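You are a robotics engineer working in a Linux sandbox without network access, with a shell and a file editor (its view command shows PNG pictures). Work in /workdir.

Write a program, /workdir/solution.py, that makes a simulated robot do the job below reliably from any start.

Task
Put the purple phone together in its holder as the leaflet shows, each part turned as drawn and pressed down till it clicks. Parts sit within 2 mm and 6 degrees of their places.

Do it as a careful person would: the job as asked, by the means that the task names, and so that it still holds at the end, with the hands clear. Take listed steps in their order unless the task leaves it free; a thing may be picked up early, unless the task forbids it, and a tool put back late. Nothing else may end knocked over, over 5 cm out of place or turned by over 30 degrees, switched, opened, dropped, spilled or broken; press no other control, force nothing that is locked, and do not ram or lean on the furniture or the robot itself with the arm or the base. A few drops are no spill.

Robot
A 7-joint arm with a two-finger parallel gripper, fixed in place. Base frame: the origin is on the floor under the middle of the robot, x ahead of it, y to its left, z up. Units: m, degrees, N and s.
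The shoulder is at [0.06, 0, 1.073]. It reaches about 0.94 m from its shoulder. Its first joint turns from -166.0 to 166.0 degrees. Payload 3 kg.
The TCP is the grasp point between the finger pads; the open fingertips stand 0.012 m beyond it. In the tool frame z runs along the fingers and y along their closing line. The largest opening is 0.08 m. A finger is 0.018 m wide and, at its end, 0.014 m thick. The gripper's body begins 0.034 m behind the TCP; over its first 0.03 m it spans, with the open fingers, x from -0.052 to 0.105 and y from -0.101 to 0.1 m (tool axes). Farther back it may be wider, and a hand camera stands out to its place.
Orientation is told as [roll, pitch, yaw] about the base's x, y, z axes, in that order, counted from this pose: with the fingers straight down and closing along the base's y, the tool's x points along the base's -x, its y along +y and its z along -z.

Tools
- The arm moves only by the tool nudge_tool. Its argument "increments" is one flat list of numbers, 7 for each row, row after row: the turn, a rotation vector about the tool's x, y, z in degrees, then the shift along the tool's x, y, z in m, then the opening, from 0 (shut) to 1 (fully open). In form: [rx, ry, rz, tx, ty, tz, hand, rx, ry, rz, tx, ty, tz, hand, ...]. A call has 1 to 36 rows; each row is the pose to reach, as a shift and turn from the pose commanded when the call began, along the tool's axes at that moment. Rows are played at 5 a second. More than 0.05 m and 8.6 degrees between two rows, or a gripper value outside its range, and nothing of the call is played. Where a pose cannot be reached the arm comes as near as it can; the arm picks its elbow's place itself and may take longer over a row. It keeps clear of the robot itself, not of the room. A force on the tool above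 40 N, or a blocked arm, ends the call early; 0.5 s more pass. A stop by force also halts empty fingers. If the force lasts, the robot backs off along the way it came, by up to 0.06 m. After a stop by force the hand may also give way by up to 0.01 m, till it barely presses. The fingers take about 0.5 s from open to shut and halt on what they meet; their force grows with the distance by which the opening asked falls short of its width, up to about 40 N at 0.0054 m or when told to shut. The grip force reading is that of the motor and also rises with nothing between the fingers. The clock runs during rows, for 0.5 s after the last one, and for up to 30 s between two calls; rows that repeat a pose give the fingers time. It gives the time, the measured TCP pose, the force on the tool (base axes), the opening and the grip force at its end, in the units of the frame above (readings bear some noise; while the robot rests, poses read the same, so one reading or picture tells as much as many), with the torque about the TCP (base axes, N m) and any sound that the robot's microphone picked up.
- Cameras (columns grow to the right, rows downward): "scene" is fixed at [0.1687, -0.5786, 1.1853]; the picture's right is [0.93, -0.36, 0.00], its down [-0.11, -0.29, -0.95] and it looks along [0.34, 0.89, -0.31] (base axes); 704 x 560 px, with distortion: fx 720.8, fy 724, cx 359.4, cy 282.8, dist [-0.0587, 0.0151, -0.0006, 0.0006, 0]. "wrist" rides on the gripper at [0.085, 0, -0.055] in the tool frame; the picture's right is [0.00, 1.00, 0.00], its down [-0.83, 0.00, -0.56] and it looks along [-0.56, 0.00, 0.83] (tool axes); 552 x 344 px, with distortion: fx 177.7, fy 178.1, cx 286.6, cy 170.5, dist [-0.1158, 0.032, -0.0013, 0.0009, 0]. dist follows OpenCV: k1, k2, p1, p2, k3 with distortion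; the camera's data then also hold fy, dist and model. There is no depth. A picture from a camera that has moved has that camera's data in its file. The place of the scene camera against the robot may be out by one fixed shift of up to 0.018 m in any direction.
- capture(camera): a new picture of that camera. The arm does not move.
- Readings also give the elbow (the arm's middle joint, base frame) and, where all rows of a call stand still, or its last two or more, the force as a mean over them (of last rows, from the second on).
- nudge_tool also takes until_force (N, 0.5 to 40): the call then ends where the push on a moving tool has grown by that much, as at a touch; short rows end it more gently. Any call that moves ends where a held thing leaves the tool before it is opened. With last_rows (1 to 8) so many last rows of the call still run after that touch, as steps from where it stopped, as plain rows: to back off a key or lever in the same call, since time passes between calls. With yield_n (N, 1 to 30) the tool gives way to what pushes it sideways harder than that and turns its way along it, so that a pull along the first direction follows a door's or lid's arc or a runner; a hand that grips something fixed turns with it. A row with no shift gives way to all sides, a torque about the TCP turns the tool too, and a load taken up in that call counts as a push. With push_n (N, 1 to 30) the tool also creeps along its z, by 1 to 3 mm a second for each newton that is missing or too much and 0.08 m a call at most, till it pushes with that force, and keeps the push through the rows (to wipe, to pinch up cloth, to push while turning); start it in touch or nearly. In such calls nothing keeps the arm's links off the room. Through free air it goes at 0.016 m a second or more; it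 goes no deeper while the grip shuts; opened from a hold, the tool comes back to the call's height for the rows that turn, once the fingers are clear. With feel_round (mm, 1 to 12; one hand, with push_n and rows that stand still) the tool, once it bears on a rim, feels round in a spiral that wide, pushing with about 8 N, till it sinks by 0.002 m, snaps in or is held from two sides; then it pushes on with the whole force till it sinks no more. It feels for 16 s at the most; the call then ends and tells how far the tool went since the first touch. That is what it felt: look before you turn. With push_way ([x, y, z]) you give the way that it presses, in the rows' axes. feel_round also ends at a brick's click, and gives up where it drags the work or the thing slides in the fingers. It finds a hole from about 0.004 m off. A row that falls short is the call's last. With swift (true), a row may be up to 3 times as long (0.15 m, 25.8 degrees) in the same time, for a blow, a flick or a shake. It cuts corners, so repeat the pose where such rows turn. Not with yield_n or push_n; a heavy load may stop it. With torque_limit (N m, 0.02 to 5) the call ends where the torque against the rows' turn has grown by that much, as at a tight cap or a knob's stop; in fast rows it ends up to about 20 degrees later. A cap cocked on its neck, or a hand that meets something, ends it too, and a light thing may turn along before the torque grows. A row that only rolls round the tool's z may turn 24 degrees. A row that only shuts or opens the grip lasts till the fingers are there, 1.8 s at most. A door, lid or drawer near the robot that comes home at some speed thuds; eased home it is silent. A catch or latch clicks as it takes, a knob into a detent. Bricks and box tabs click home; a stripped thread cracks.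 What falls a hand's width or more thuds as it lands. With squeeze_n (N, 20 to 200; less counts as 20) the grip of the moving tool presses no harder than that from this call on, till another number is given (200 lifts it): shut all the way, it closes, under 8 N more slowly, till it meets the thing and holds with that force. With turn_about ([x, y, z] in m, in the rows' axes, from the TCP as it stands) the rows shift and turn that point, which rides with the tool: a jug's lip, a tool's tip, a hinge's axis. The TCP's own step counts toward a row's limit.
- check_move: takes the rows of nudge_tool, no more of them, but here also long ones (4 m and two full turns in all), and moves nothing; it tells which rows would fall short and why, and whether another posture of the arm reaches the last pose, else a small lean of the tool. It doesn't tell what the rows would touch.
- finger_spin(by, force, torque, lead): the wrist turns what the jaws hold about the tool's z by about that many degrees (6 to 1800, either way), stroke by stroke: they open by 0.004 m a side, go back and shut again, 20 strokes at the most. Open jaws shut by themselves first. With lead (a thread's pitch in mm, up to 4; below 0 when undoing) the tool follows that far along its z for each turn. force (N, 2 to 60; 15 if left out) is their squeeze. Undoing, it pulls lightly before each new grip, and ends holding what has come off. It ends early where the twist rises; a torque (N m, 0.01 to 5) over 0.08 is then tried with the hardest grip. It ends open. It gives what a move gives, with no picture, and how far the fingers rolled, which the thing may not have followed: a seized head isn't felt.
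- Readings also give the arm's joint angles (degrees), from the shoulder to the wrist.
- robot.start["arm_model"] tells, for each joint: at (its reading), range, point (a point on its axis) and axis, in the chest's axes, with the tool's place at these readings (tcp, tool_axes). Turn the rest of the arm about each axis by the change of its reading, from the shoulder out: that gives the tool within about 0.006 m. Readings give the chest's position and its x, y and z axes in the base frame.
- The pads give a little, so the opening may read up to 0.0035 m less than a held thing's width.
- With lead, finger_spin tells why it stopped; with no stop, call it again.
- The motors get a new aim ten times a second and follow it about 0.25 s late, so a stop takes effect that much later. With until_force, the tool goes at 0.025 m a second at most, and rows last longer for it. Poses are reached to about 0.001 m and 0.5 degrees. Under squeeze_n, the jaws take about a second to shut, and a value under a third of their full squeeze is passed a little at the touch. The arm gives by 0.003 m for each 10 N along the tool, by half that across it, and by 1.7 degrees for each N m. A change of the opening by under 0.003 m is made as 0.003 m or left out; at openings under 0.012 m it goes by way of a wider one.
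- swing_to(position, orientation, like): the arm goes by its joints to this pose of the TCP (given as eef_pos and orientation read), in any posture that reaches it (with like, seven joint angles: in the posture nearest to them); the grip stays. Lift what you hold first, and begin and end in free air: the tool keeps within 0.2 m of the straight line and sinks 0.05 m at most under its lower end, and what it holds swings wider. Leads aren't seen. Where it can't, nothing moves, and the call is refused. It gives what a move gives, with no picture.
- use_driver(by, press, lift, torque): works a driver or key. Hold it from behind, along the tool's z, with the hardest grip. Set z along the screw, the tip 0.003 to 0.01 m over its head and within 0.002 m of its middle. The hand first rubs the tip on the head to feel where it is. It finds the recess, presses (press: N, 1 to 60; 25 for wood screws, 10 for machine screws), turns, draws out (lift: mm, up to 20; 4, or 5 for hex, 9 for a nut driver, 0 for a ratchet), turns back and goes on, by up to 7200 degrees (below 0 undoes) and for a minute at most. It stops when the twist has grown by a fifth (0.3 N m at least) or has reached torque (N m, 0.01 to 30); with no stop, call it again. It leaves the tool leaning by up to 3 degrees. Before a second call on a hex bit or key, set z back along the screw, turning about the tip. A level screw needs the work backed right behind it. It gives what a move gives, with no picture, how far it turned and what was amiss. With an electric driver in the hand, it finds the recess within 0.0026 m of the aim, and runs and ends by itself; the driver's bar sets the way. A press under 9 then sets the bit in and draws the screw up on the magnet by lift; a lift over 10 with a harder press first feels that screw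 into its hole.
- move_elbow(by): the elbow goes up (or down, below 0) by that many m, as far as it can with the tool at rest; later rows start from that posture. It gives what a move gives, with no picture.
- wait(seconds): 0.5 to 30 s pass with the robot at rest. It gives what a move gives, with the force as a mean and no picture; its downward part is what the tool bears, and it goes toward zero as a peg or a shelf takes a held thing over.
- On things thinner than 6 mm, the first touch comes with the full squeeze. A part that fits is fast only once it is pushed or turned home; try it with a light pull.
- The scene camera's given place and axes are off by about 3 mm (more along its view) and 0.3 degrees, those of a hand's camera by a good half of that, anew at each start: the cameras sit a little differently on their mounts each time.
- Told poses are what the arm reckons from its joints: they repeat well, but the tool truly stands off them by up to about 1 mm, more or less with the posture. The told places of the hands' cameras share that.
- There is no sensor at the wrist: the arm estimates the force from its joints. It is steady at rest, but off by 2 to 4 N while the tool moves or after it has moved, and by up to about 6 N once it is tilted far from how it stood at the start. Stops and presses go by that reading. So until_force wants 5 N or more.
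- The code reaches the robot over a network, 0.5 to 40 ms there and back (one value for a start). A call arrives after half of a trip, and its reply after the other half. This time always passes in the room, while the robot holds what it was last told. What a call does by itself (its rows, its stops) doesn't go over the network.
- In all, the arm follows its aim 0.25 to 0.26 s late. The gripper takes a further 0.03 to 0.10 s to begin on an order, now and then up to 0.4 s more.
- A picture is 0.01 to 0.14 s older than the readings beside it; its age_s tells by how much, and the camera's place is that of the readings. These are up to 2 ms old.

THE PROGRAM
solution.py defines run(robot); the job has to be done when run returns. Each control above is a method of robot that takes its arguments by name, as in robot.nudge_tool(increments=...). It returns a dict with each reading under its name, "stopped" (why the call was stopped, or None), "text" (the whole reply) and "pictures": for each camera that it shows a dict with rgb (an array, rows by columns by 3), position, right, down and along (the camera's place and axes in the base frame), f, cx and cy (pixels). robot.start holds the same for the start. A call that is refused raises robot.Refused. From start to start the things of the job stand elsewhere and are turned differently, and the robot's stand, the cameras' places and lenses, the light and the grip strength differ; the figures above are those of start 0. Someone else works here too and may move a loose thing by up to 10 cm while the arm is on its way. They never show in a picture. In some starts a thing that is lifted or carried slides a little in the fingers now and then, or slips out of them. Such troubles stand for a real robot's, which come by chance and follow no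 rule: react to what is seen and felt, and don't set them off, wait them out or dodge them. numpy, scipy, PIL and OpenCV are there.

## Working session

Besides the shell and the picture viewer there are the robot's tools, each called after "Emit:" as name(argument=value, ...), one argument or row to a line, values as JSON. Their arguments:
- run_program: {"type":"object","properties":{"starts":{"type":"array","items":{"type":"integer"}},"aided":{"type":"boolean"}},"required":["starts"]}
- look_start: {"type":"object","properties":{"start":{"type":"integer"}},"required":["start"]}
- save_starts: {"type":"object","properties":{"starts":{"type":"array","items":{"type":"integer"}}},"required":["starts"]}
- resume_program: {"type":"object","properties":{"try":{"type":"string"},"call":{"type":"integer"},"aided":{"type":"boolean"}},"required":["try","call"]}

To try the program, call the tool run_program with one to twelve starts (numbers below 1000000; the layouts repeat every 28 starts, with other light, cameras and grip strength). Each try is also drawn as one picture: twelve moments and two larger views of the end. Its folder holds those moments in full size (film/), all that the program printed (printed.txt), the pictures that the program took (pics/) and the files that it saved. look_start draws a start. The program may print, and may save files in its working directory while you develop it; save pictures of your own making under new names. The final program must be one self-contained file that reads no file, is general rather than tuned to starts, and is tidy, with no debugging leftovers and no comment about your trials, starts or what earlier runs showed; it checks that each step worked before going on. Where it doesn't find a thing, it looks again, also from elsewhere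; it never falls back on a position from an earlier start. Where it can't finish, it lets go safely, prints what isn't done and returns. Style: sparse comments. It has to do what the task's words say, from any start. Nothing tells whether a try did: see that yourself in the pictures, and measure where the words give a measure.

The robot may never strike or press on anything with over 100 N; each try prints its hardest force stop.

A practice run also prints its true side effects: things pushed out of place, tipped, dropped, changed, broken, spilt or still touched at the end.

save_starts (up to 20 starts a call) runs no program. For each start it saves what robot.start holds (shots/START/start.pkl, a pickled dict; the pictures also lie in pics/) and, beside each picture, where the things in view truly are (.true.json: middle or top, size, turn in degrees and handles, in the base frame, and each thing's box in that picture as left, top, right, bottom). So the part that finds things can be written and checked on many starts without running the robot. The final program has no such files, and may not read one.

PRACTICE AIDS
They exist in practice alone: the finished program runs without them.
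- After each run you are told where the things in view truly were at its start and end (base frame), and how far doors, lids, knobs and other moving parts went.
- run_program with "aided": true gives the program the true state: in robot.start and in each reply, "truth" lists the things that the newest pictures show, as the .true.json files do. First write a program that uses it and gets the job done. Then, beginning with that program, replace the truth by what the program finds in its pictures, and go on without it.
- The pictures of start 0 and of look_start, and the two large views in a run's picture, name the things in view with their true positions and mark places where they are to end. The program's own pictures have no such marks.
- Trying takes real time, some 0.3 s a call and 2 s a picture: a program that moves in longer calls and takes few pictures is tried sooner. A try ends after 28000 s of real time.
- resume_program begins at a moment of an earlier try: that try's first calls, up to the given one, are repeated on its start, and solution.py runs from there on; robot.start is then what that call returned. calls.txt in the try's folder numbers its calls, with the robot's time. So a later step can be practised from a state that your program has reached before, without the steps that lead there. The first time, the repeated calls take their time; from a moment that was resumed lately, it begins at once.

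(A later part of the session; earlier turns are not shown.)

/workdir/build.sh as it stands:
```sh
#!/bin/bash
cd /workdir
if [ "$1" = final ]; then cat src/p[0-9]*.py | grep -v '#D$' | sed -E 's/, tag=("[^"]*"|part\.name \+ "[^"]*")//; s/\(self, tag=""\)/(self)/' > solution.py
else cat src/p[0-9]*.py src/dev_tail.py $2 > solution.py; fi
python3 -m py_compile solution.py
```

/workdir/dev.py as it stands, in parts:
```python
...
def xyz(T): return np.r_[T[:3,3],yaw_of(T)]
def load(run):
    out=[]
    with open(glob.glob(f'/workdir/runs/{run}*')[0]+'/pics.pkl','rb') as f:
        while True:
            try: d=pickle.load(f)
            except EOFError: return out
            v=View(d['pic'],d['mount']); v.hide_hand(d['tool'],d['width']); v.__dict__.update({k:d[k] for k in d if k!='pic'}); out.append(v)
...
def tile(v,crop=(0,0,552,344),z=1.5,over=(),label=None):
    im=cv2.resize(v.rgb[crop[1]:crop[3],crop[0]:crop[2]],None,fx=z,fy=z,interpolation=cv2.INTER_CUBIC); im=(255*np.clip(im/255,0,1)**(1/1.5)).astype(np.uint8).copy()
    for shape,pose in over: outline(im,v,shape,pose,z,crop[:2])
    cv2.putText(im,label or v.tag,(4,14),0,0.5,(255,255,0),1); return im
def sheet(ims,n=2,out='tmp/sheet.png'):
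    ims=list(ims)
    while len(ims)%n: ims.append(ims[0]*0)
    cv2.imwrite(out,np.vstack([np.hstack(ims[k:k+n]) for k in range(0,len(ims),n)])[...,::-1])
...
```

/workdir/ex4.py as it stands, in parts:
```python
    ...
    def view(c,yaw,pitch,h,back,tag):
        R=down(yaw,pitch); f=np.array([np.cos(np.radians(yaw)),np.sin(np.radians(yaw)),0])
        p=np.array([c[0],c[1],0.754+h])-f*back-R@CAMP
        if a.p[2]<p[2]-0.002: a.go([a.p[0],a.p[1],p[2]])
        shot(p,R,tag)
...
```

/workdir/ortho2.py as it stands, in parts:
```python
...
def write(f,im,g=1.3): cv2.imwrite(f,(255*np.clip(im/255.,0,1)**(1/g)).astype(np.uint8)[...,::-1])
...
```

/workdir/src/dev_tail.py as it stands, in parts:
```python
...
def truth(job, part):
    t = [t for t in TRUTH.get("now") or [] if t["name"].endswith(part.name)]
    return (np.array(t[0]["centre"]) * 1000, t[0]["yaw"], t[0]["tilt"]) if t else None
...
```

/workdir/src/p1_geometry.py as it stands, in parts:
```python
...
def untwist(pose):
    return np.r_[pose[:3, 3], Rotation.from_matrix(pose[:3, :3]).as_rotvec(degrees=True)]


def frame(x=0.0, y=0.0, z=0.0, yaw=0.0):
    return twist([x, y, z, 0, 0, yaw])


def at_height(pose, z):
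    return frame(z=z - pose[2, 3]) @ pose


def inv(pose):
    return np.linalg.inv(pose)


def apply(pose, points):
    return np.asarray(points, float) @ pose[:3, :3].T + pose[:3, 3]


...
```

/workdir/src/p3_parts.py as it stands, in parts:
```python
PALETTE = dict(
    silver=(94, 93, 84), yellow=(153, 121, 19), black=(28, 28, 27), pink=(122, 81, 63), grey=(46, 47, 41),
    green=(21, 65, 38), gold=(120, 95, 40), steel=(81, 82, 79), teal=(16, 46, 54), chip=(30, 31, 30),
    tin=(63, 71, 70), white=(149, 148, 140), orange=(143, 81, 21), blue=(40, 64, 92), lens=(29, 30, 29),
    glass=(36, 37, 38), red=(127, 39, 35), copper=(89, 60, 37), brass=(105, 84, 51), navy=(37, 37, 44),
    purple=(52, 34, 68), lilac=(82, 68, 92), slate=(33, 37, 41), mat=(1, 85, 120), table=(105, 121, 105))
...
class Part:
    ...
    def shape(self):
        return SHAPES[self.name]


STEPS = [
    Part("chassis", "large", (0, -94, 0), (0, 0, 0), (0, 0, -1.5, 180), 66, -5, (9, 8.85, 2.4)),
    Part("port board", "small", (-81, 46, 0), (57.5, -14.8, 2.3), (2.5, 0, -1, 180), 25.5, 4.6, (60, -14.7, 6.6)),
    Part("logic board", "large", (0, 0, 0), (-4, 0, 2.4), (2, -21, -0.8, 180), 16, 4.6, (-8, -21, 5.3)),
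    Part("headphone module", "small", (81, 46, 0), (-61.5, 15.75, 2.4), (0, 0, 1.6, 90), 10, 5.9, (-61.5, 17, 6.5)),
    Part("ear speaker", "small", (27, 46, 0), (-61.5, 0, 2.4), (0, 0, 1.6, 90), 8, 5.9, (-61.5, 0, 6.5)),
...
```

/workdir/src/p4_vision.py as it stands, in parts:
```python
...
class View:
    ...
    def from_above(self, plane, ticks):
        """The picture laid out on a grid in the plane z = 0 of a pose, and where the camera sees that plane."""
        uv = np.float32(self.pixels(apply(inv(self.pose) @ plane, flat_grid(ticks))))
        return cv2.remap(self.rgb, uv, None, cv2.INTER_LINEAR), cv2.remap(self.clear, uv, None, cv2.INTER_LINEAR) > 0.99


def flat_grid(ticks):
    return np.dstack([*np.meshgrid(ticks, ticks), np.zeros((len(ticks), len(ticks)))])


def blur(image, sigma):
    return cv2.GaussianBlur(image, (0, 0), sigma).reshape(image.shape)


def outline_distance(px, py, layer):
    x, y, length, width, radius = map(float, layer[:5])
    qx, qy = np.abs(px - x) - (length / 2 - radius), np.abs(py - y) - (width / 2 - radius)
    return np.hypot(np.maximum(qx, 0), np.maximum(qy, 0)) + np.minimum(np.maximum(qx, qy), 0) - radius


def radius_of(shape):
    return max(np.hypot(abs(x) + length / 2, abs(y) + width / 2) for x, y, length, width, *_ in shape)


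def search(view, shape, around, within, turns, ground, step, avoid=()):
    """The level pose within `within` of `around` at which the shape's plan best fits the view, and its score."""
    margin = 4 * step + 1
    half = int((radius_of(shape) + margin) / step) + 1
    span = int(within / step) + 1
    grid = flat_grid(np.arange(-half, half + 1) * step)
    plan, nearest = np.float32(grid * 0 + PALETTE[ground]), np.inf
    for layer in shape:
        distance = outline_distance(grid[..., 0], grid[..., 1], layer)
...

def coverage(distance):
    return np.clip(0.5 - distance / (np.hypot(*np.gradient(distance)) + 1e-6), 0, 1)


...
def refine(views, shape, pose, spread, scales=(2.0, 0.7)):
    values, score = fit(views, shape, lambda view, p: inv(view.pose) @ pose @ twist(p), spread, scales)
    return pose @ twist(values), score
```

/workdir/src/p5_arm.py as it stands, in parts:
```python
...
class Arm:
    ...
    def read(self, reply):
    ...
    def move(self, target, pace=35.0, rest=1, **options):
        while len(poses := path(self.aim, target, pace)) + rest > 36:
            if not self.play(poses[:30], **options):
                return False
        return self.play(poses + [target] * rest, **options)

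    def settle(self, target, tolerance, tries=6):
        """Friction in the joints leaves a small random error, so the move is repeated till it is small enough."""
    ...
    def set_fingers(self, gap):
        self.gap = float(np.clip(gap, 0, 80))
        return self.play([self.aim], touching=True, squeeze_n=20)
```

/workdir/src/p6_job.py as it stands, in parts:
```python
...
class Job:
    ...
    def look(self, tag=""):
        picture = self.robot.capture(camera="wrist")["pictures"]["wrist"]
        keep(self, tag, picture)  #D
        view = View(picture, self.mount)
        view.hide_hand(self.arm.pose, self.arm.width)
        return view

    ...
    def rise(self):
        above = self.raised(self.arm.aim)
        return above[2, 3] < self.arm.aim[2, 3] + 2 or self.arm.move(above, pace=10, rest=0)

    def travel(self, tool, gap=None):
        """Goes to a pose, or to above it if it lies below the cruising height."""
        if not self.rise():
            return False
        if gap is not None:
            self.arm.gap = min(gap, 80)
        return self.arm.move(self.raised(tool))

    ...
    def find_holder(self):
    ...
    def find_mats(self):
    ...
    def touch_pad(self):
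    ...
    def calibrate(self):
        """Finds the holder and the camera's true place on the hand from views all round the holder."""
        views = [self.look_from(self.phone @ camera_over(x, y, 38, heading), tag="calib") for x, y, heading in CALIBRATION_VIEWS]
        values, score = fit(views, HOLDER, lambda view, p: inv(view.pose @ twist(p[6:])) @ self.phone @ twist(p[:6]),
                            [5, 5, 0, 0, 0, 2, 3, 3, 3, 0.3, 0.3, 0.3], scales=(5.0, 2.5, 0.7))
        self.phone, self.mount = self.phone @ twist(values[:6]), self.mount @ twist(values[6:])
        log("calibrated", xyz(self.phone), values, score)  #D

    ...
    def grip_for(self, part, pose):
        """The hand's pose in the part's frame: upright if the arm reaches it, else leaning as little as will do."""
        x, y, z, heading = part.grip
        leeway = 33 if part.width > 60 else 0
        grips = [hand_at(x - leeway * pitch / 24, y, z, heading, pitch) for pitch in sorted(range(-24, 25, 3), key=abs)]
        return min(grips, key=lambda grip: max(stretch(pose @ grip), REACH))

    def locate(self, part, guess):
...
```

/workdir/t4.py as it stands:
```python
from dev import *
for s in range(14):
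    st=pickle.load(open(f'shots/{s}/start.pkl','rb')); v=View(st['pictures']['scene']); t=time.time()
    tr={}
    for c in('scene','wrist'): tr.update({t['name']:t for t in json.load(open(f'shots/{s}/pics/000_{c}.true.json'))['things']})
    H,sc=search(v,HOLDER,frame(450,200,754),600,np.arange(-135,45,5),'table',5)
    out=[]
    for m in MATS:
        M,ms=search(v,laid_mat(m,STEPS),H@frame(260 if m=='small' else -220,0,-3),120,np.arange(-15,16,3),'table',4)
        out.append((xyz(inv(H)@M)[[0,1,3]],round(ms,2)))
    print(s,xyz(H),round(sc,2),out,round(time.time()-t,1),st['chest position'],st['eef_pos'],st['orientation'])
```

View /workdir/tmp/sheet.png

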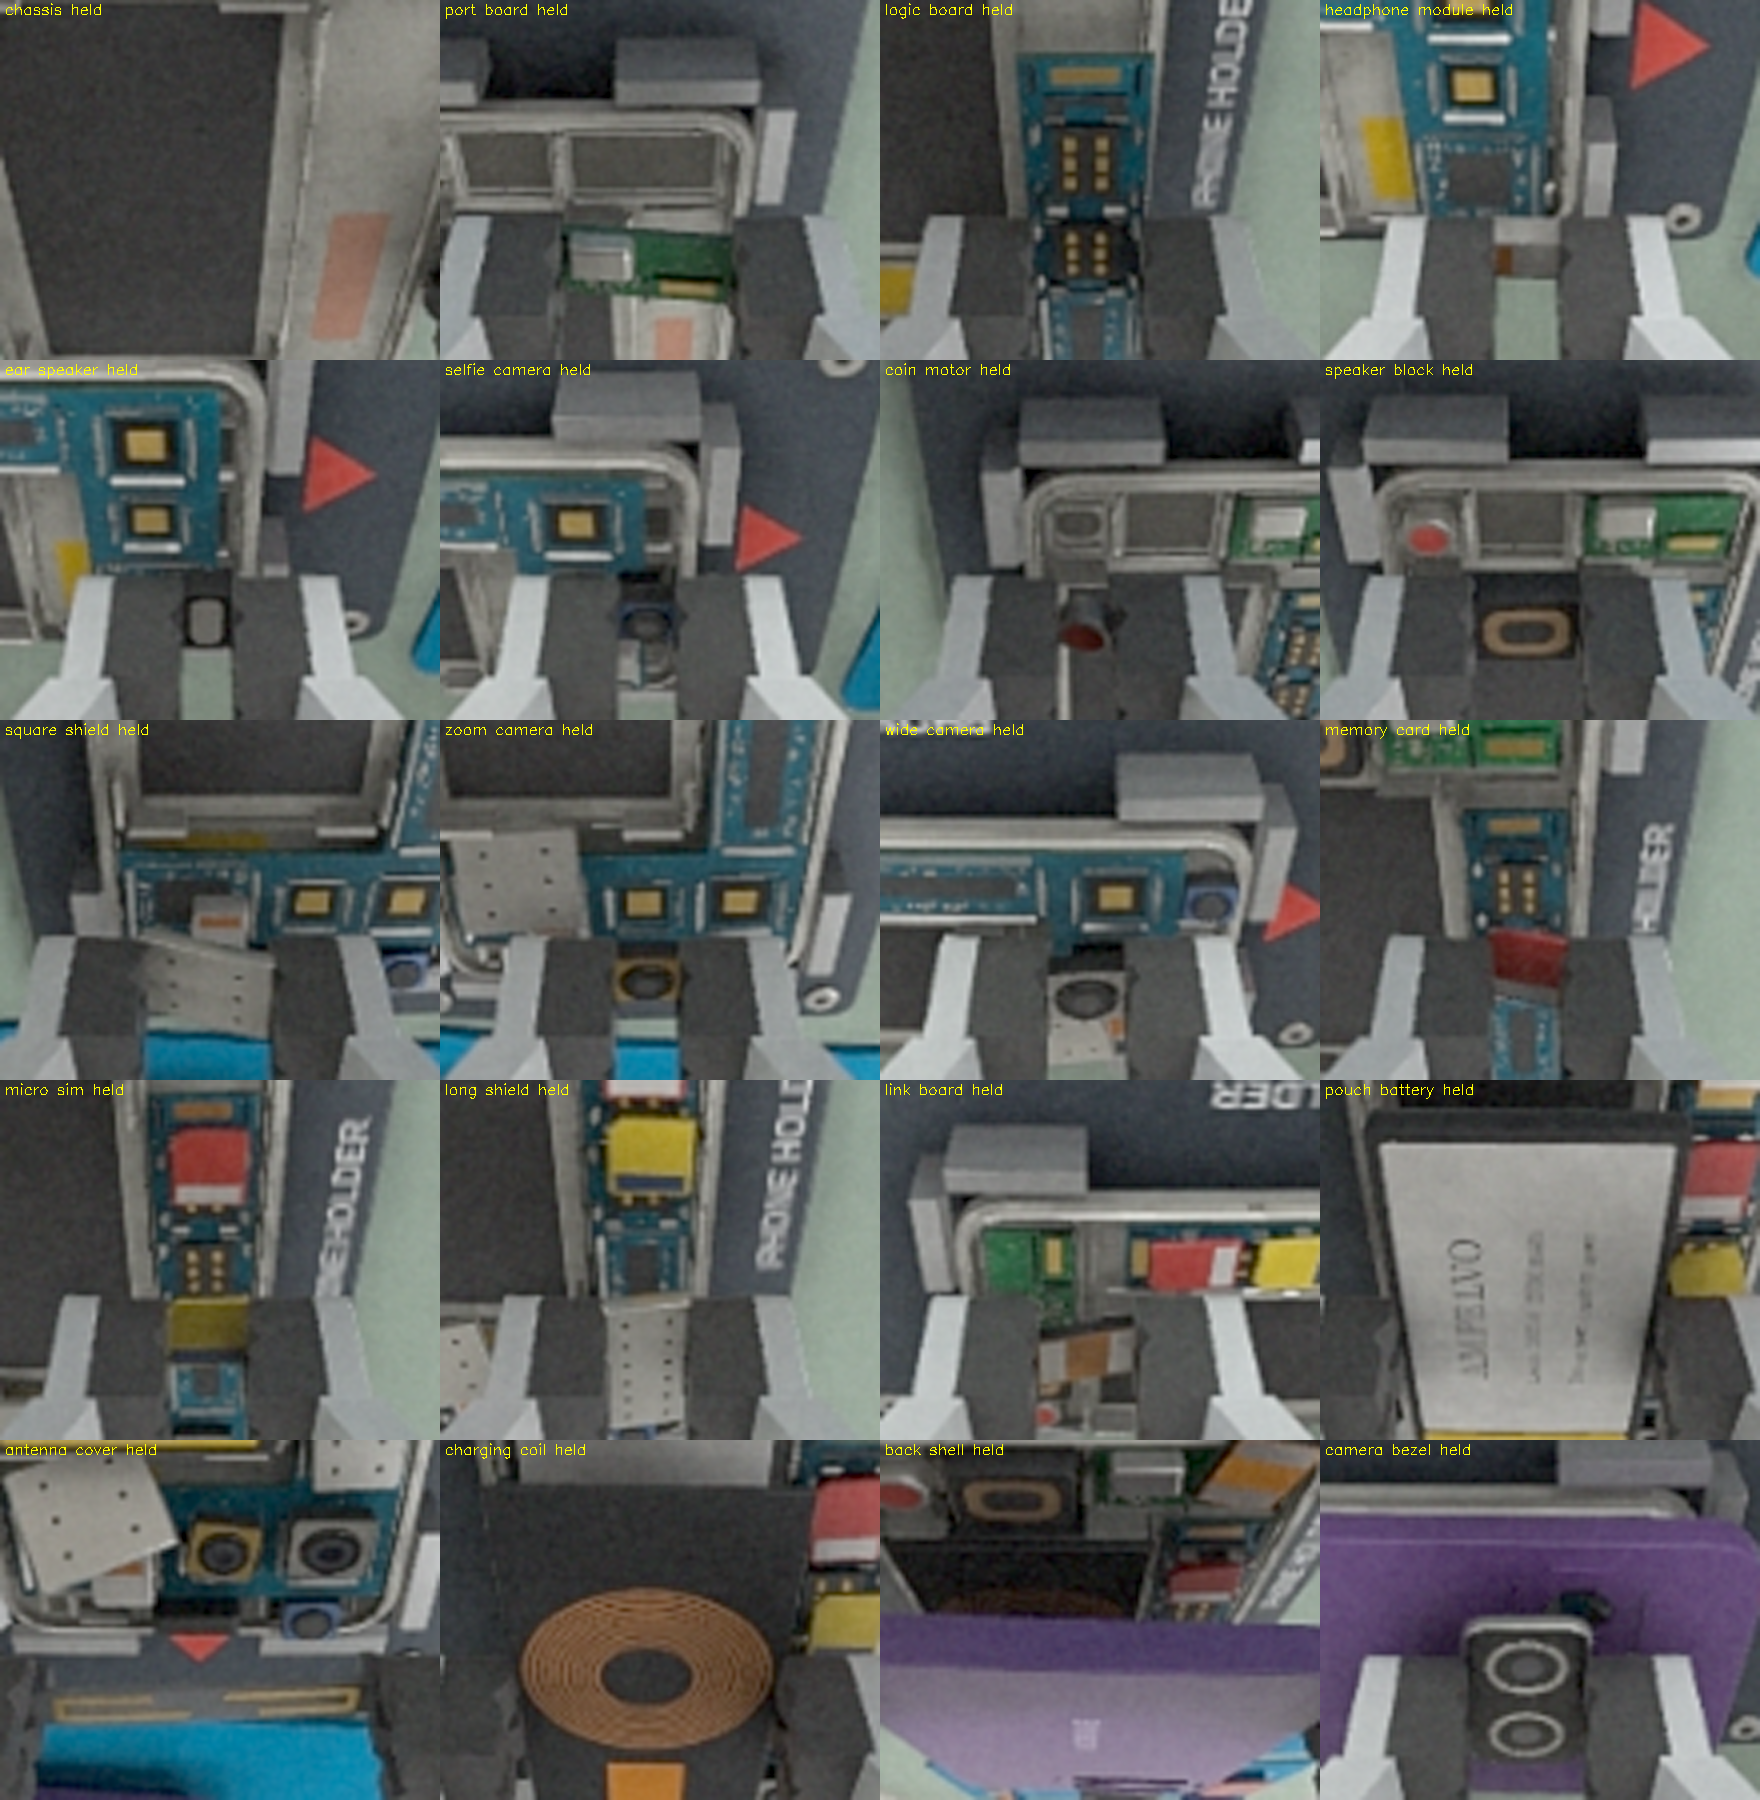

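```bash
cd /workdir && python3 - <<'EOF'
s=open('src/p4_vision.py').read()
a=s.index('def search('); b=s.index('def coverage(')
s=s[:a]+'''def likeness(photo, seen, plan, counts):
    """Correlation of the plan with the photo at each shift, over the pixels that are seen and that count."""
    def sums(image, kernel):
        return cv2.matchTemplate(image, kernel, cv2.TM_CCORR)

    photo, plan = (photo - 70) * seen[..., None], (plan - 70) * counts[..., None]
    area = np.maximum(sums(seen, counts), 1)
    photo_sum = np.dstack([sums(channel, counts) for channel in cv2.split(photo)])
    plan_sum = np.dstack([sums(seen, channel) for channel in cv2.split(plan)])
    shared = sums(photo, plan) - (photo_sum * plan_sum).sum(2) / area
    photo_spread = sums((photo ** 2).sum(2), counts) - (photo_sum ** 2).sum(2) / area
    plan_spread = sums(seen, (plan ** 2).sum(2)) - (plan_sum ** 2).sum(2) / area
    scores = shared / np.sqrt((np.abs(photo_spread) + 20 * area) * (np.abs(plan_spread) + 20 * area))
    return scores * np.minimum(area / (0.7 * counts.sum()), 1)


def search(view, shape, around, within, turns, ground, step, avoid=()):
    """The level pose within `within` of `around` at which the shape's plan best fits the view, and its score."""
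    margin = 3 * step + 1
    half = int((radius_of(shape) + margin) / step) + 1
    span = int(within / step) + 1
    grid = flat_grid(np.arange(-half, half + 1) * step)
    plan, nearest = np.float32(grid * 0 + PALETTE[ground]), np.inf
    for layer in shape:
        distance = outline_distance(grid[..., 0], grid[..., 1], layer)
        plan += np.float32(np.clip(0.5 - distance / step, 0, 1))[..., None] * (np.float32(PALETTE[layer[7]]) - plan)
        nearest = np.minimum(nearest, distance)
    plan, counts = blur(plan, 1.0), np.float32(nearest < margin)
    photo, seen = view.from_above(around @ frame(z=shape[0][6]), np.arange(-half - span, half + span + 1) * step)
    places = apply(around, flat_grid(np.arange(-span, span + 1) * step))
    allowed = np.linalg.norm(places - around[:3, 3], axis=2) <= within
    for other in avoid:
        allowed &= np.linalg.norm(places[..., :2] - other[:2, 3], axis=2) > 8
    best = around, 0.0
    for turn in turns:
        spin = cv2.getRotationMatrix2D((half, half), -float(turn), 1)
        turned, mask = (cv2.warpAffine(image, spin, counts.shape) for image in (plan, counts))
        scores = likeness(photo, np.float32(seen), turned, np.float32(mask > 0.99)) * allowed
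        row, column = np.unravel_index(scores.argmax(), scores.shape)
        if scores[row, column] > best[1]:
            best = around @ frame((column - span) * step, (row - span) * step, 0, turn), float(scores[row, column])
    return best


'''+s[b:]
open('src/p4_vision.py','w').write(s)
EOF
python3 t4.py | cut -c1-130; python3 - <<'EOF'
from dev import *
V={v.tag:v for v in load('015')}
M=dict(small=frame(619.86,119.28,751.48,-90.69),large=frame(609.33,573.63,751.48,-95.6))
for p in STEPS:
    g=M[p.mat]@frame(p.rest[0],p.rest[1],0,p.rest[2]); size=radius_of(p.shape); t=time.time()
    P,s=search(V[p.name+' over'],p.shape,g,12,np.arange(-9,10,3),'mat',max(.5,size/60))
    Q,r=refine([V[p.name+' over'],V[p.name+' pre']],p.shape,P,[2,2,1,0,0,4])
    print(p.name,xyz(inv(g)@P),round(s,2),xyz(inv(g)@Q),round(r,2),round(time.time()-t,1))
EOF
grep -v "stops so far" runs/013_start1/printed.txt | cut -c1-200 | head -60
```

```text
0 [615. 355. 754. -90.] 0.76 [(array([204., -28.,   6.]), 0.52), (array([-236.,  -44.,   -3.]), 0.63)] 1.0 [-0.0, -0.0002, 1.0729]
1 [630. 305. 754. -90.] 0.71 [(array([272.,  -4.,   3.]), 0.68), (array([-212.,  -52.,   -6.]), 0.76)] 1.0 [-0.0, -0.0, 1.0732] [0
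2 [  55.  350.  754. -130.] 0.69 [(array([232.,  60., -15.]), 0.11), (array([-336.,  -20.,    0.]), 0.18)] 1.0 [-0.0, -0.0002, 1.0
3 [640. 320. 754. -90.] 0.71 [(array([220., -40.,  -6.]), 0.49), (array([-248.,  -16.,   -0.]), 0.52)] 1.0 [-0.0001, -0.0001, 1.07
4 [230. 600. 754. -45.] 0.71 [(array([232., -40., -12.]), 0.71), (array([-224.,  -12.,    9.]), 0.81)] 0.9 [0.0001, -0.0, 1.0731] 
5 [260. 630. 754. -45.] 0.71 [(array([208., -52.,  -3.]), 0.46), (array([-228.,   -8.,    6.]), 0.51)] 1.0 [0.0001, 0.0, 1.0731] [
6 [260. 625. 754. -45.] 0.69 [(array([244., -28.,  -0.]), 0.65), (array([-212.,  -28.,   -0.]), 0.66)] 1.0 [-0.0, -0.0001, 1.0729]
7 [330. 630. 754. -45.] 0.73 [(array([224., -44.,  -3.]), 0.57), (array([-252.,  -32.,   -6.]), 0.58)] 0.9 [0.0, -0.0002, 1.0731] 
8 [220. 600. 754. -45.] 0.66 [(array([216., -20.,  -9.]), 0.6), (array([-232.,  -16.,    6.]), 0.64)] 1.0 [0.0001, -0.0001, 1.073]
9 [260. 630. 754. -45.] 0.68 [(array([224., -48.,  -6.]), 0.48), (array([-232.,  -40.,   -0.]), 0.5)] 1.0 [0.0, -0.0, 1.0732] [0.4
10 [625. 315. 754. -90.] 0.68 [(array([196., -12.,   6.]), 0.47), (array([-212.,  -52.,   -0.]), 0.56)] 0.9 [-0.0, -0.0, 1.073] [0
11 [635. 360. 754. -90.] 0.68 [(array([228., -64.,  -0.]), 0.75), (array([-204.,  -60.,   -0.]), 0.81)] 1.0 [0.0001, -0.0001, 1.07
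12 [580. 355. 754. -90.] 0.75 [(array([276., -56.,  -0.]), 0.72), (array([-200.,  -32.,    6.]), 0.74)] 1.0 [0.0001, 0.0, 1.0729] 
13 [675. 365. 754. -90.] 0.77 [(array([240., -48.,  -0.]), 0.7), (array([-220.,  -60.,   -6.]), 0.73)] 1.0 [0.0001, 0.0, 1.073] [0
chassis [ 0.    2.58  0.   -0.  ] 0.8 [-0.96  2.79 -0.    0.22] 0.36 0.5
port board [1. 2. 0. 0.] 0.75 [ 1.2   2.1   0.09 -0.55] 0.57 0.2
logic board [-0.96  2.89  0.   -0.  ] 0.49 [-1.29  2.69 -0.36  0.2 ] 0.49 0.4
headphone module [1.5 1.5 0.  0. ] 0.91 [ 1.53  1.72  0.05 -0.01] 0.93 0.1
ear speaker [1.5 2.  0.  0. ] 0.87 [ 1.56  2.02 -0.47 -0.59] 0.91 0.1
selfie camera [1.5 2.  0.  0. ] 0.88 [ 1.44  2.06 -0.01 -0.17] 0.8 0.1
coin motor [1. 2. 0. 0.] 0.94 [ 0.7   1.75 -0.31 -0.  ] 0.71 0.0
speaker block [1. 2. 0. 0.] 0.87 [ 0.48  2.12 -0.86  0.03] 0.59 0.1
square shield [0.5 2.  0.  0. ] 0.76 [ 0.6   1.78 -0.37 -0.2 ] 0.63 0.1
zoom camera [1.  1.5 0.  0. ] 0.92 [ 0.73  1.35  0.04 -0.37] 0.69 0.1
wide camera [1.5 2.  0.  0. ] 0.88 [ 1.37  2.1  -0.39 -0.06] 0.9 0.1
memory card [0.5 1.5 0.  0. ] 0.95 [ 0.58  1.33 -0.26 -0.68] 0.82 0.1
micro sim [0.5 1.5 0.  0. ] 0.91 [ 0.11  1.66 -0.79  0.19] 0.79 0.1
long shield [0.5 1.5 0.  0. ] 0.72 [ 0.25  1.74 -0.6  -0.2 ] 0.72 0.2
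link board [1.  2.5 0.  0. ] 0.92 [ 0.86  2.68 -0.68 -0.08] 0.92 0.1
pouch battery [1.41 2.11 0.   0.  ] 0.93 [ 1.08  1.83 -0.18 -0.15] 0.82 0.2
antenna cover [-2.5  1.   0.   0. ] 0.79 [-2.42  0.78 -0.35 -0.33] 0.82 0.2
charging coil [1.41 2.11 0.   0.  ] 0.89 [ 0.99  1.56 -0.3  -0.04] 0.69 0.2
back shell [ 5.17  0.    0.   -0.  ] 0.48 [-1.46  2.4  -0.16  0.35] 0.22 0.5
camera bezel [ 2.  -0.5  0.   0. ] 0.82 [ 1.75 -0.22 -0.24 -0.24] 0.69 0.1
20 19.8 0.0 4.4
14.3 14.8 0.0 5.3
10.6 10.8 0.1 6.2
16 15.8 0.1 7.2
11.7 11.799999999999999 0.1 7.9
17 16.8 0.1 8.8
8.6 7.6 0.1 9.7
15 14.6 0.0 10.6
11.2 11.6 0.0 11.3
memory 0.5 -0.5 [10.8  0.6 10.8  0.9 10.8  0.5]
sim 0.3 -0.5 [11.9  0.1 11.8  0.  11.8  0.1]
link 0.5 0.9 [13.1 14.7 13.1 14.8 13.1 14.3]
coil None -0.5 [37.1 17.4 37.1 17.1 37.1 17.3]
memory None -2 [10.  18.2 10.  17.9 10.  17.9]
sim None -0.5 [ 8.5 21.3  0.  23.5  0.  23.4]
link None 0 [14.1 16.9 14.1 17.1 14.1 16.4]
square None 0.8 [18.1 17.  18.1 17.  18.1 17.2]
```

```bash
cd /workdir && cat > x1.py <<'EOF'
from dataclasses import replace
def exp(self):
    self.find_holder(); self.touch_pad(); self.calibrate(); self.find_mats()
    P={p.name:p for p in STEPS}; arm=self.arm; rng=np.random.default_rng(0)
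    for name,h in (("memory card",.7),("square shield",2.15),("link board",2.3),("micro sim",.7),("long shield",2.15)):
        part=P[name]; pose=self.mats["small"]@frame(*part.rest[:2],0,part.rest[2]); home=None
        for e,off in ((2.3,0),(3.3,0),(4.5,0),(2.3,.8),(3.3,.8),(4.5,.8),(3.3,0),(2.3,0),(6,0)):
            part=replace(part,grip=(*part.grip[:2],h-e,part.grip[3]))
            pose=self.locate(part,pose if home is None else home)
            if home is None: home=pose
            grip=self.grip_for(part,pose); T=at_height(pose,home[2,3])@grip@frame(0,off)
            self.travel(T,part.width+7); arm.settle(T,0.3,tries=4); err=untwist(inv(T)@arm.pose)
            arm.set_fingers(0); w=arm.width; g=arm.reply["grip_force"]; arm.move(frame(z=4)@T,pace=10)
            self.look(f"{name} {e} {off} held"); t=truth(self,part)
            print("TRIAL",name,"e",e,"off",off,"err",err[:3],"w",round(w-part.width,1),round(arm.width-part.width,1),g,"tilt",t and t[2],"z",t and t[0][2]-4,flush=True)
            arm.settle(frame(z=0.6)@home@grip,0.4,tries=2); arm.set_fingers(part.width+5); self.rise()
Job.run=exp
EOF
./build.sh dev x1.py
```

```text
(no output)
```

Emit:
run_program(
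  starts=[13],
  aided=true,
)

```text
start 13: the program ran to its end; ended at 660 s after 672 calls; force stops 0; side effects: ph memory is still touched; picture: runs/016_start13/film.png
truly, at the start (base frame, m): phone chassis middle [0.519, 0.583, 0.755], turned -96.0 degrees; logic board middle [0.612, 0.574, 0.753], turned -96.0 degrees; port board middle [0.669, 0.198, 0.753], turned -91.0 degrees; selfie camera middle [0.668, 0.144, 0.753], turned -91.0 degrees; ear speaker middle [0.667, 0.09, 0.753], turned -91.0 degrees; headphone module middle [0.666, 0.036, 0.753], turned -91.0 degrees; speaker block middle [0.619, 0.199, 0.754], turned -91.0 degrees; coin motor middle [0.618, 0.145, 0.753], turned -91.0 degrees; wide camera middle [0.617, 0.091, 0.753], turned -91.0 degrees; zoom camera middle [0.616, 0.037, 0.753], turned -91.0 degrees; square shield middle [0.567, 0.2, 0.752], turned -91.0 degrees; long shield middle [0.566, 0.146, 0.752], turned -91.0 degrees; micro sim middle [0.565, 0.092, 0.751], turned -91.0 degrees; memory card middle [0.564, 0.038, 0.751], turned -91.0 degrees; link board middle [0.515, 0.201, 0.752], turned -91.0 degrees; pouch battery middle [0.73, 0.17, 0.753], turned -91.0 degrees
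truly, at the end (base frame, m): phone chassis middle [0.519, 0.583, 0.755], turned -96.0 degrees; logic board middle [0.612, 0.574, 0.753], turned -96.0 degrees; port board middle [0.667, 0.2, 0.753], turned -91.0 degrees; selfie camera middle [0.666, 0.146, 0.753], turned -90.0 degrees; ear speaker middle [0.666, 0.092, 0.753], turned -90.0 degrees; headphone module middle [0.665, 0.038, 0.753], turned -91.0 degrees; speaker block middle [0.617, 0.201, 0.754], turned -91.0 degrees; coin motor middle [0.616, 0.147, 0.753], turned -90.0 degrees; wide camera middle [0.616, 0.093, 0.753], turned -90.0 degrees; zoom camera middle [0.615, 0.039, 0.753], turned -91.0 degrees; square shield middle [0.564, 0.201, 0.752], turned -91.0 degrees; long shield middle [0.564, 0.146, 0.752], turned -93.0 degrees; micro sim middle [0.563, 0.094, 0.751], turned -91.0 degrees; memory card middle [0.558, 0.137, 0.779], turned -90.0 degrees; link board middle [0.514, 0.201, 0.752], turned -90.0 degrees; pouch battery middle [0.729, 0.173, 0.753], turned -91.0 degrees

TRIAL long shield e 4.5 off 0 err [-0.15  0.07  0.17] w -0.9 -0.9 18.8 tilt 2 z 753.0
 309    settle 1 [-0.31 -0.03 -0.13 -0.3   0.   -0.13] [ 0.16 -0.07 -1.83]
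 310   search [-0.  -0.5  0.  -0. ] 0.7
 311   refine [-0.1  -0.42 -0.13  0.26] 0.64 [563.99 147.49 751.29 -90.07] (array([564., 147., 752.]), -90.0, 0)
 313    settle 4 [-0.41 -0.21  0.27  0.3   0.4   0.23] [-0.86 -0.36 -0.27]
TRIAL long shield e 2.3 off 0.8 err [-0.41 -0.21  0.27] w -1.1 -1.1 18.4 tilt 10 z 755.0
 315    settle 1 [-0.01  0.07 -0.23 -0.    0.   -0.23] [ 0.35 -0.52 -0.9 ]
 317   search [ 0. -0.  0. -0.] 0.71
 317   refine [ 0.15 -0.15 -0.21  0.22] 0.64 [564.26 147.23 751.21 -90.12] (array([564., 147., 752.]), -90.0, 0)
 319    settle 3 [ 0.04 -0.15  0.17  0.    0.1  -0.12] [-1.53  0.   -1.62]
TRIAL long shield e 3.3 off 0.8 err [ 0.04 -0.15  0.17] w -0.9 -0.9 20.7 tilt 4 z 753.0
 321    settle 1 [ 0.19 -0.03  0.27 -0.    0.1   0.17] [-0.33 -0.3  -0.62]
 323   search [-0.  -0.5  0.  -0. ] 0.71
 324   refine [-0.11 -0.33 -0.41 -0.39] 0.6 [564.08 147.5  751.01 -90.73] (array([564., 147., 752.]), -91.0, 0)
 326    settle 3 [-0.09  0.11 -0.23 -0.1  -0.1   0.17] [-1.37 -0.68 -1.27]
TRIAL long shield e 4.5 off 0.8 err [-0.09  0.11 -0.23] w -0.9 -0.9 17.9 tilt 3 z 753.0
 328    settle 1 [ 0.09  0.17 -0.03 -0.1  -0.1   0.07] [ 0.03 -1.22 -0.81]
 330   search [ 0.5 -0.5  0.  -0. ] 0.71
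 331   refine [ 0.32 -0.46 -0.18 -0.02] 0.6 [563.95 147.07 751.24 -90.36] (array([564., 147., 752.]), -90.0, 0)
 333    settle 4 [ 0.47  0.11 -0.23 -0.1  -0.1   0.04] [-0.99 -0.31 -0.83]
TRIAL long shield e 3.3 off 0 err [ 0.47  0.11 -0.23] w -0.9 -0.9 17.6 tilt 3 z 752.0
 336    settle 2 [-0.52 -0.82  0.27  0.2   0.4  -0.23] [-1.99 -1.   -0.5 ]
 338   search [ 0.5  0.5  0.  -0. ] 0.73
 339   refine [ 0.64  0.66 -0.2   0.35] 0.66 [565.06 146.75 751.22 -89.98] (array([565., 146., 752.]), -90.0, 0)
 340    settle 1 [-0.15  0.16  0.17  0.2  -0.1   0.32] [-1.1  -0.32  0.01]
TRIAL long shield e 2.3 off 0 err [-0.15  0.16  0.17] w -0.9 -0.9 18.1 tilt 0 z 753.0
 342    settle 1 [ 0.19  0.27 -0.63 -0.3   0.3   0.07] [-0.38 -0.32 -1.16]
 344   search [-0.  -0.5  0.  -0. ] 0.71
 345   refine [-0.07 -0.5  -0.41 -0.26] 0.62 [563.91 147.45 751.01 -90.59] (array([564., 147., 752.]), -90.0, 0)
 348    settle 4 [ 0.15  0.04 -0.53 -0.4  -0.1  -0.19] [-0.73  0.    2.19]
TRIAL long shield e 6 off 0 err [ 0.15  0.04 -0.53] w -0.9 -0.9 17.4 tilt 2 z 751.0
 351    settle 2 [ 0.48 -0.23 -0.03 -0.    0.1   0.17] [-0.94  0.88  1.74]
```

```bash
cd /workdir && grep -E "TRIAL|touch|calibrated" runs/016_start13/printed.txt | cut -c1-200
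```

```text
   4   touch 758.57 [-0.72 -1.12 -0.76]
   5   touch 757.27 [-0.34 -1.62 -0.42]
   5   touch 755.97 [ 0.16 -1.2  -0.45]
   5   touch 754.57 [-0.46 -0.87 -0.6 ]
   6   touch 754.37 [-1.94 -1.76  3.48]
  33 calibrated [674.85 359.93 754.37 -90.06] [-1.28 -2.07  0.    0.    0.    0.03 -0.84 -0.93 -0.27  0.46  0.3   0.13] 0.51
TRIAL memory card e 2.3 off 0 err [-0.04 -0.27  0.32] w -1.4 -1.4 20.2 tilt 6 z 753.0
TRIAL memory card e 3.3 off 0 err [-0.18  0.37 -0.18] w -1.5 -1.5 19.5 tilt 13 z 752.0
TRIAL memory card e 4.5 off 0 err [ 0.41 -0.02  0.02] w -1.6 -1.8 24.2 tilt 10 z 752.0
TRIAL memory card e 2.3 off 0.8 err [ 0.18  0.24 -0.08] w -1.6 -1.6 20.8 tilt 3 z 756.0
TRIAL memory card e 3.3 off 0.8 err [-0.   -0.09  0.22] w -2.2 -2.2 22.4 tilt 2 z 754.0
TRIAL memory card e 4.5 off 0.8 err [-0.48 -0.07  0.12] w -2.7 -2.7 24.6 tilt 2 z 752.0
TRIAL memory card e 3.3 off 0 err [ 0.39 -0.69  0.12] w -2.5 -2.5 24.6 tilt 2 z 754.0
TRIAL memory card e 2.3 off 0 err [ 0.01 -0.1  -0.28] w -2.7 -2.7 23.3 tilt 2 z 755.0
TRIAL memory card e 6 off 0 err [-0.26 -0.33 -0.28] w -2.5 -2.5 23.9 tilt 2 z 751.0
TRIAL square shield e 2.3 off 0 err [0.21 0.14 0.07] w -1.1 -1.1 19.0 tilt 6 z 754.0
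TRIAL square shield e 3.3 off 0 err [0.09 0.03 0.47] w -1.1 -1.1 18.9 tilt 5 z 753.0
TRIAL square shield e 4.5 off 0 err [-0.21  0.38  0.37] w -0.9 -0.9 18.3 tilt 3 z 753.0
TRIAL square shield e 2.3 off 0.8 err [ 0.21 -0.02  0.07] w -1.1 -1.1 17.8 tilt 8 z 754.0
TRIAL square shield e 3.3 off 0.8 err [-0.11 -0.49 -0.43] w -0.9 -0.9 19.0 tilt 2 z 753.0
TRIAL square shield e 4.5 off 0.8 err [ 0.05 -0.23  0.17] w -0.9 -0.9 18.4 tilt 2 z 753.0
TRIAL square shield e 3.3 off 0 err [ 0.02  0.37 -0.13] w -0.9 -0.9 19.2 tilt 5 z 754.0
TRIAL square shield e 2.3 off 0 err [-0.47 -0.36 -0.43] w -1.1 -1.1 18.6 tilt 4 z 752.0
TRIAL square shield e 6 off 0 err [-0.05 -0.18 -0.53] w -0.8 -0.8 19.0 tilt 3 z 751.0
TRIAL link board e 2.3 off 0 err [0.14 0.48 0.15] w -1.0 -1.0 17.9 tilt 2 z 754.0
TRIAL link board e 3.3 off 0 err [-0.11  0.29 -0.15] w -1.1 -1.1 19.6 tilt 7 z 753.0
TRIAL link board e 4.5 off 0 err [-0.17  0.14  0.05] w -1.0 -1.0 20.0 tilt 0 z 752.0
TRIAL link board e 2.3 off 0.8 err [-0.04 -0.04  0.65] w -1.1 -1.1 19.5 tilt 7 z 753.0
TRIAL link board e 3.3 off 0.8 err [-0.2   0.3   0.05] w -1.0 -1.0 20.4 tilt 4 z 752.0
TRIAL link board e 4.5 off 0.8 err [-0.19  0.35 -0.35] w -1.0 -1.0 19.8 tilt 1 z 752.0
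TRIAL link board e 3.3 off 0 err [-0.45  0.04 -0.25] w -1.0 -1.0 20.0 tilt 1 z 752.0
TRIAL link board e 2.3 off 0 err [ 0.35 -0.11  0.25] w -1.1 -1.2 19.8 tilt 6 z 753.0
TRIAL link board e 6 off 0 err [ 0.02  0.25 -0.55] w -1.0 -1.0 19.7 tilt 2 z 750.0
TRIAL micro sim e 2.3 off 0 err [-0.26  0.26 -0.3 ] w -0.9 -0.9 18.6 tilt 1 z 751.0
TRIAL micro sim e 3.3 off 0 err [ 0.02  0.19 -0.3 ] w -1.3 -1.3 17.7 tilt 6 z 752.0
TRIAL micro sim e 4.5 off 0 err [ 0.32 -0.63 -0.  ] w -0.9 -0.9 19.1 tilt 0 z 751.0
TRIAL micro sim e 2.3 off 0.8 err [-0.11  0.05 -0.  ] w -0.9 -0.9 19.0 tilt 3 z 752.0
TRIAL micro sim e 3.3 off 0.8 err [ 0.23 -0.12  0.3 ] w -0.9 -0.9 18.3 tilt 1 z 752.0
TRIAL micro sim e 4.5 off 0.8 err [ 0.06  0.06 -0.2 ] w -1.1 -1.1 20.5 tilt 3 z 751.0
TRIAL micro sim e 3.3 off 0 err [0.33 0.01 0.3 ] w -0.9 -0.9 17.7 tilt 0 z 751.0
TRIAL micro sim e 2.3 off 0 err [ 0.18 -0.44 -0.1 ] w -0.9 -0.9 18.8 tilt 0 z 752.0
TRIAL micro sim e 6 off 0 err [-0.03 -0.45 -0.7 ] w -1.3 -1.3 20.6 tilt 8 z 750.0
TRIAL long shield e 2.3 off 0 err [0.09 0.27 0.07] w -1.1 -1.1 17.2 tilt 8 z 754.0
TRIAL long shield e 3.3 off 0 err [ 0.22 -0.11 -0.03] w -1.2 -1.2 21.2 tilt 8 z 754.0
TRIAL long shield e 4.5 off 0 err [-0.15  0.07  0.17] w -0.9 -0.9 18.8 tilt 2 z 753.0
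TRIAL long shield e 2.3 off 0.8 err [-0.41 -0.21  0.27] w -1.1 -1.1 18.4 tilt 10 z 755.0
TRIAL long shield e 3.3 off 0.8 err [ 0.04 -0.15  0.17] w -0.9 -0.9 20.7 tilt 4 z 753.0
TRIAL long shield e 4.5 off 0.8 err [-0.09  0.11 -0.23] w -0.9 -0.9 17.9 tilt 3 z 753.0
TRIAL long shield e 3.3 off 0 err [ 0.47  0.11 -0.23] w -0.9 -0.9 17.6 tilt 3 z 752.0
TRIAL long shield e 2.3 off 0 err [-0.15  0.16  0.17] w -0.9 -0.9 18.1 tilt 0 z 753.0
TRIAL long shield e 6 off 0 err [ 0.15  0.04 -0.53] w -0.9 -0.9 17.4 tilt 2 z 751.0
```

```bash
cd /workdir && python3 - <<'EOF'
from dev import *
V=load('016')
sheet([tile(v,(246,180,336,250),5) for v in V if v.tag.startswith('memory') and not v.tag.endswith('over')][:12]+[tile(v,(246,180,336,250),5) for v in V if v.tag.startswith('square') and not v.tag.endswith('over')][:8],4)
EOF
```

```text
(no output)
```

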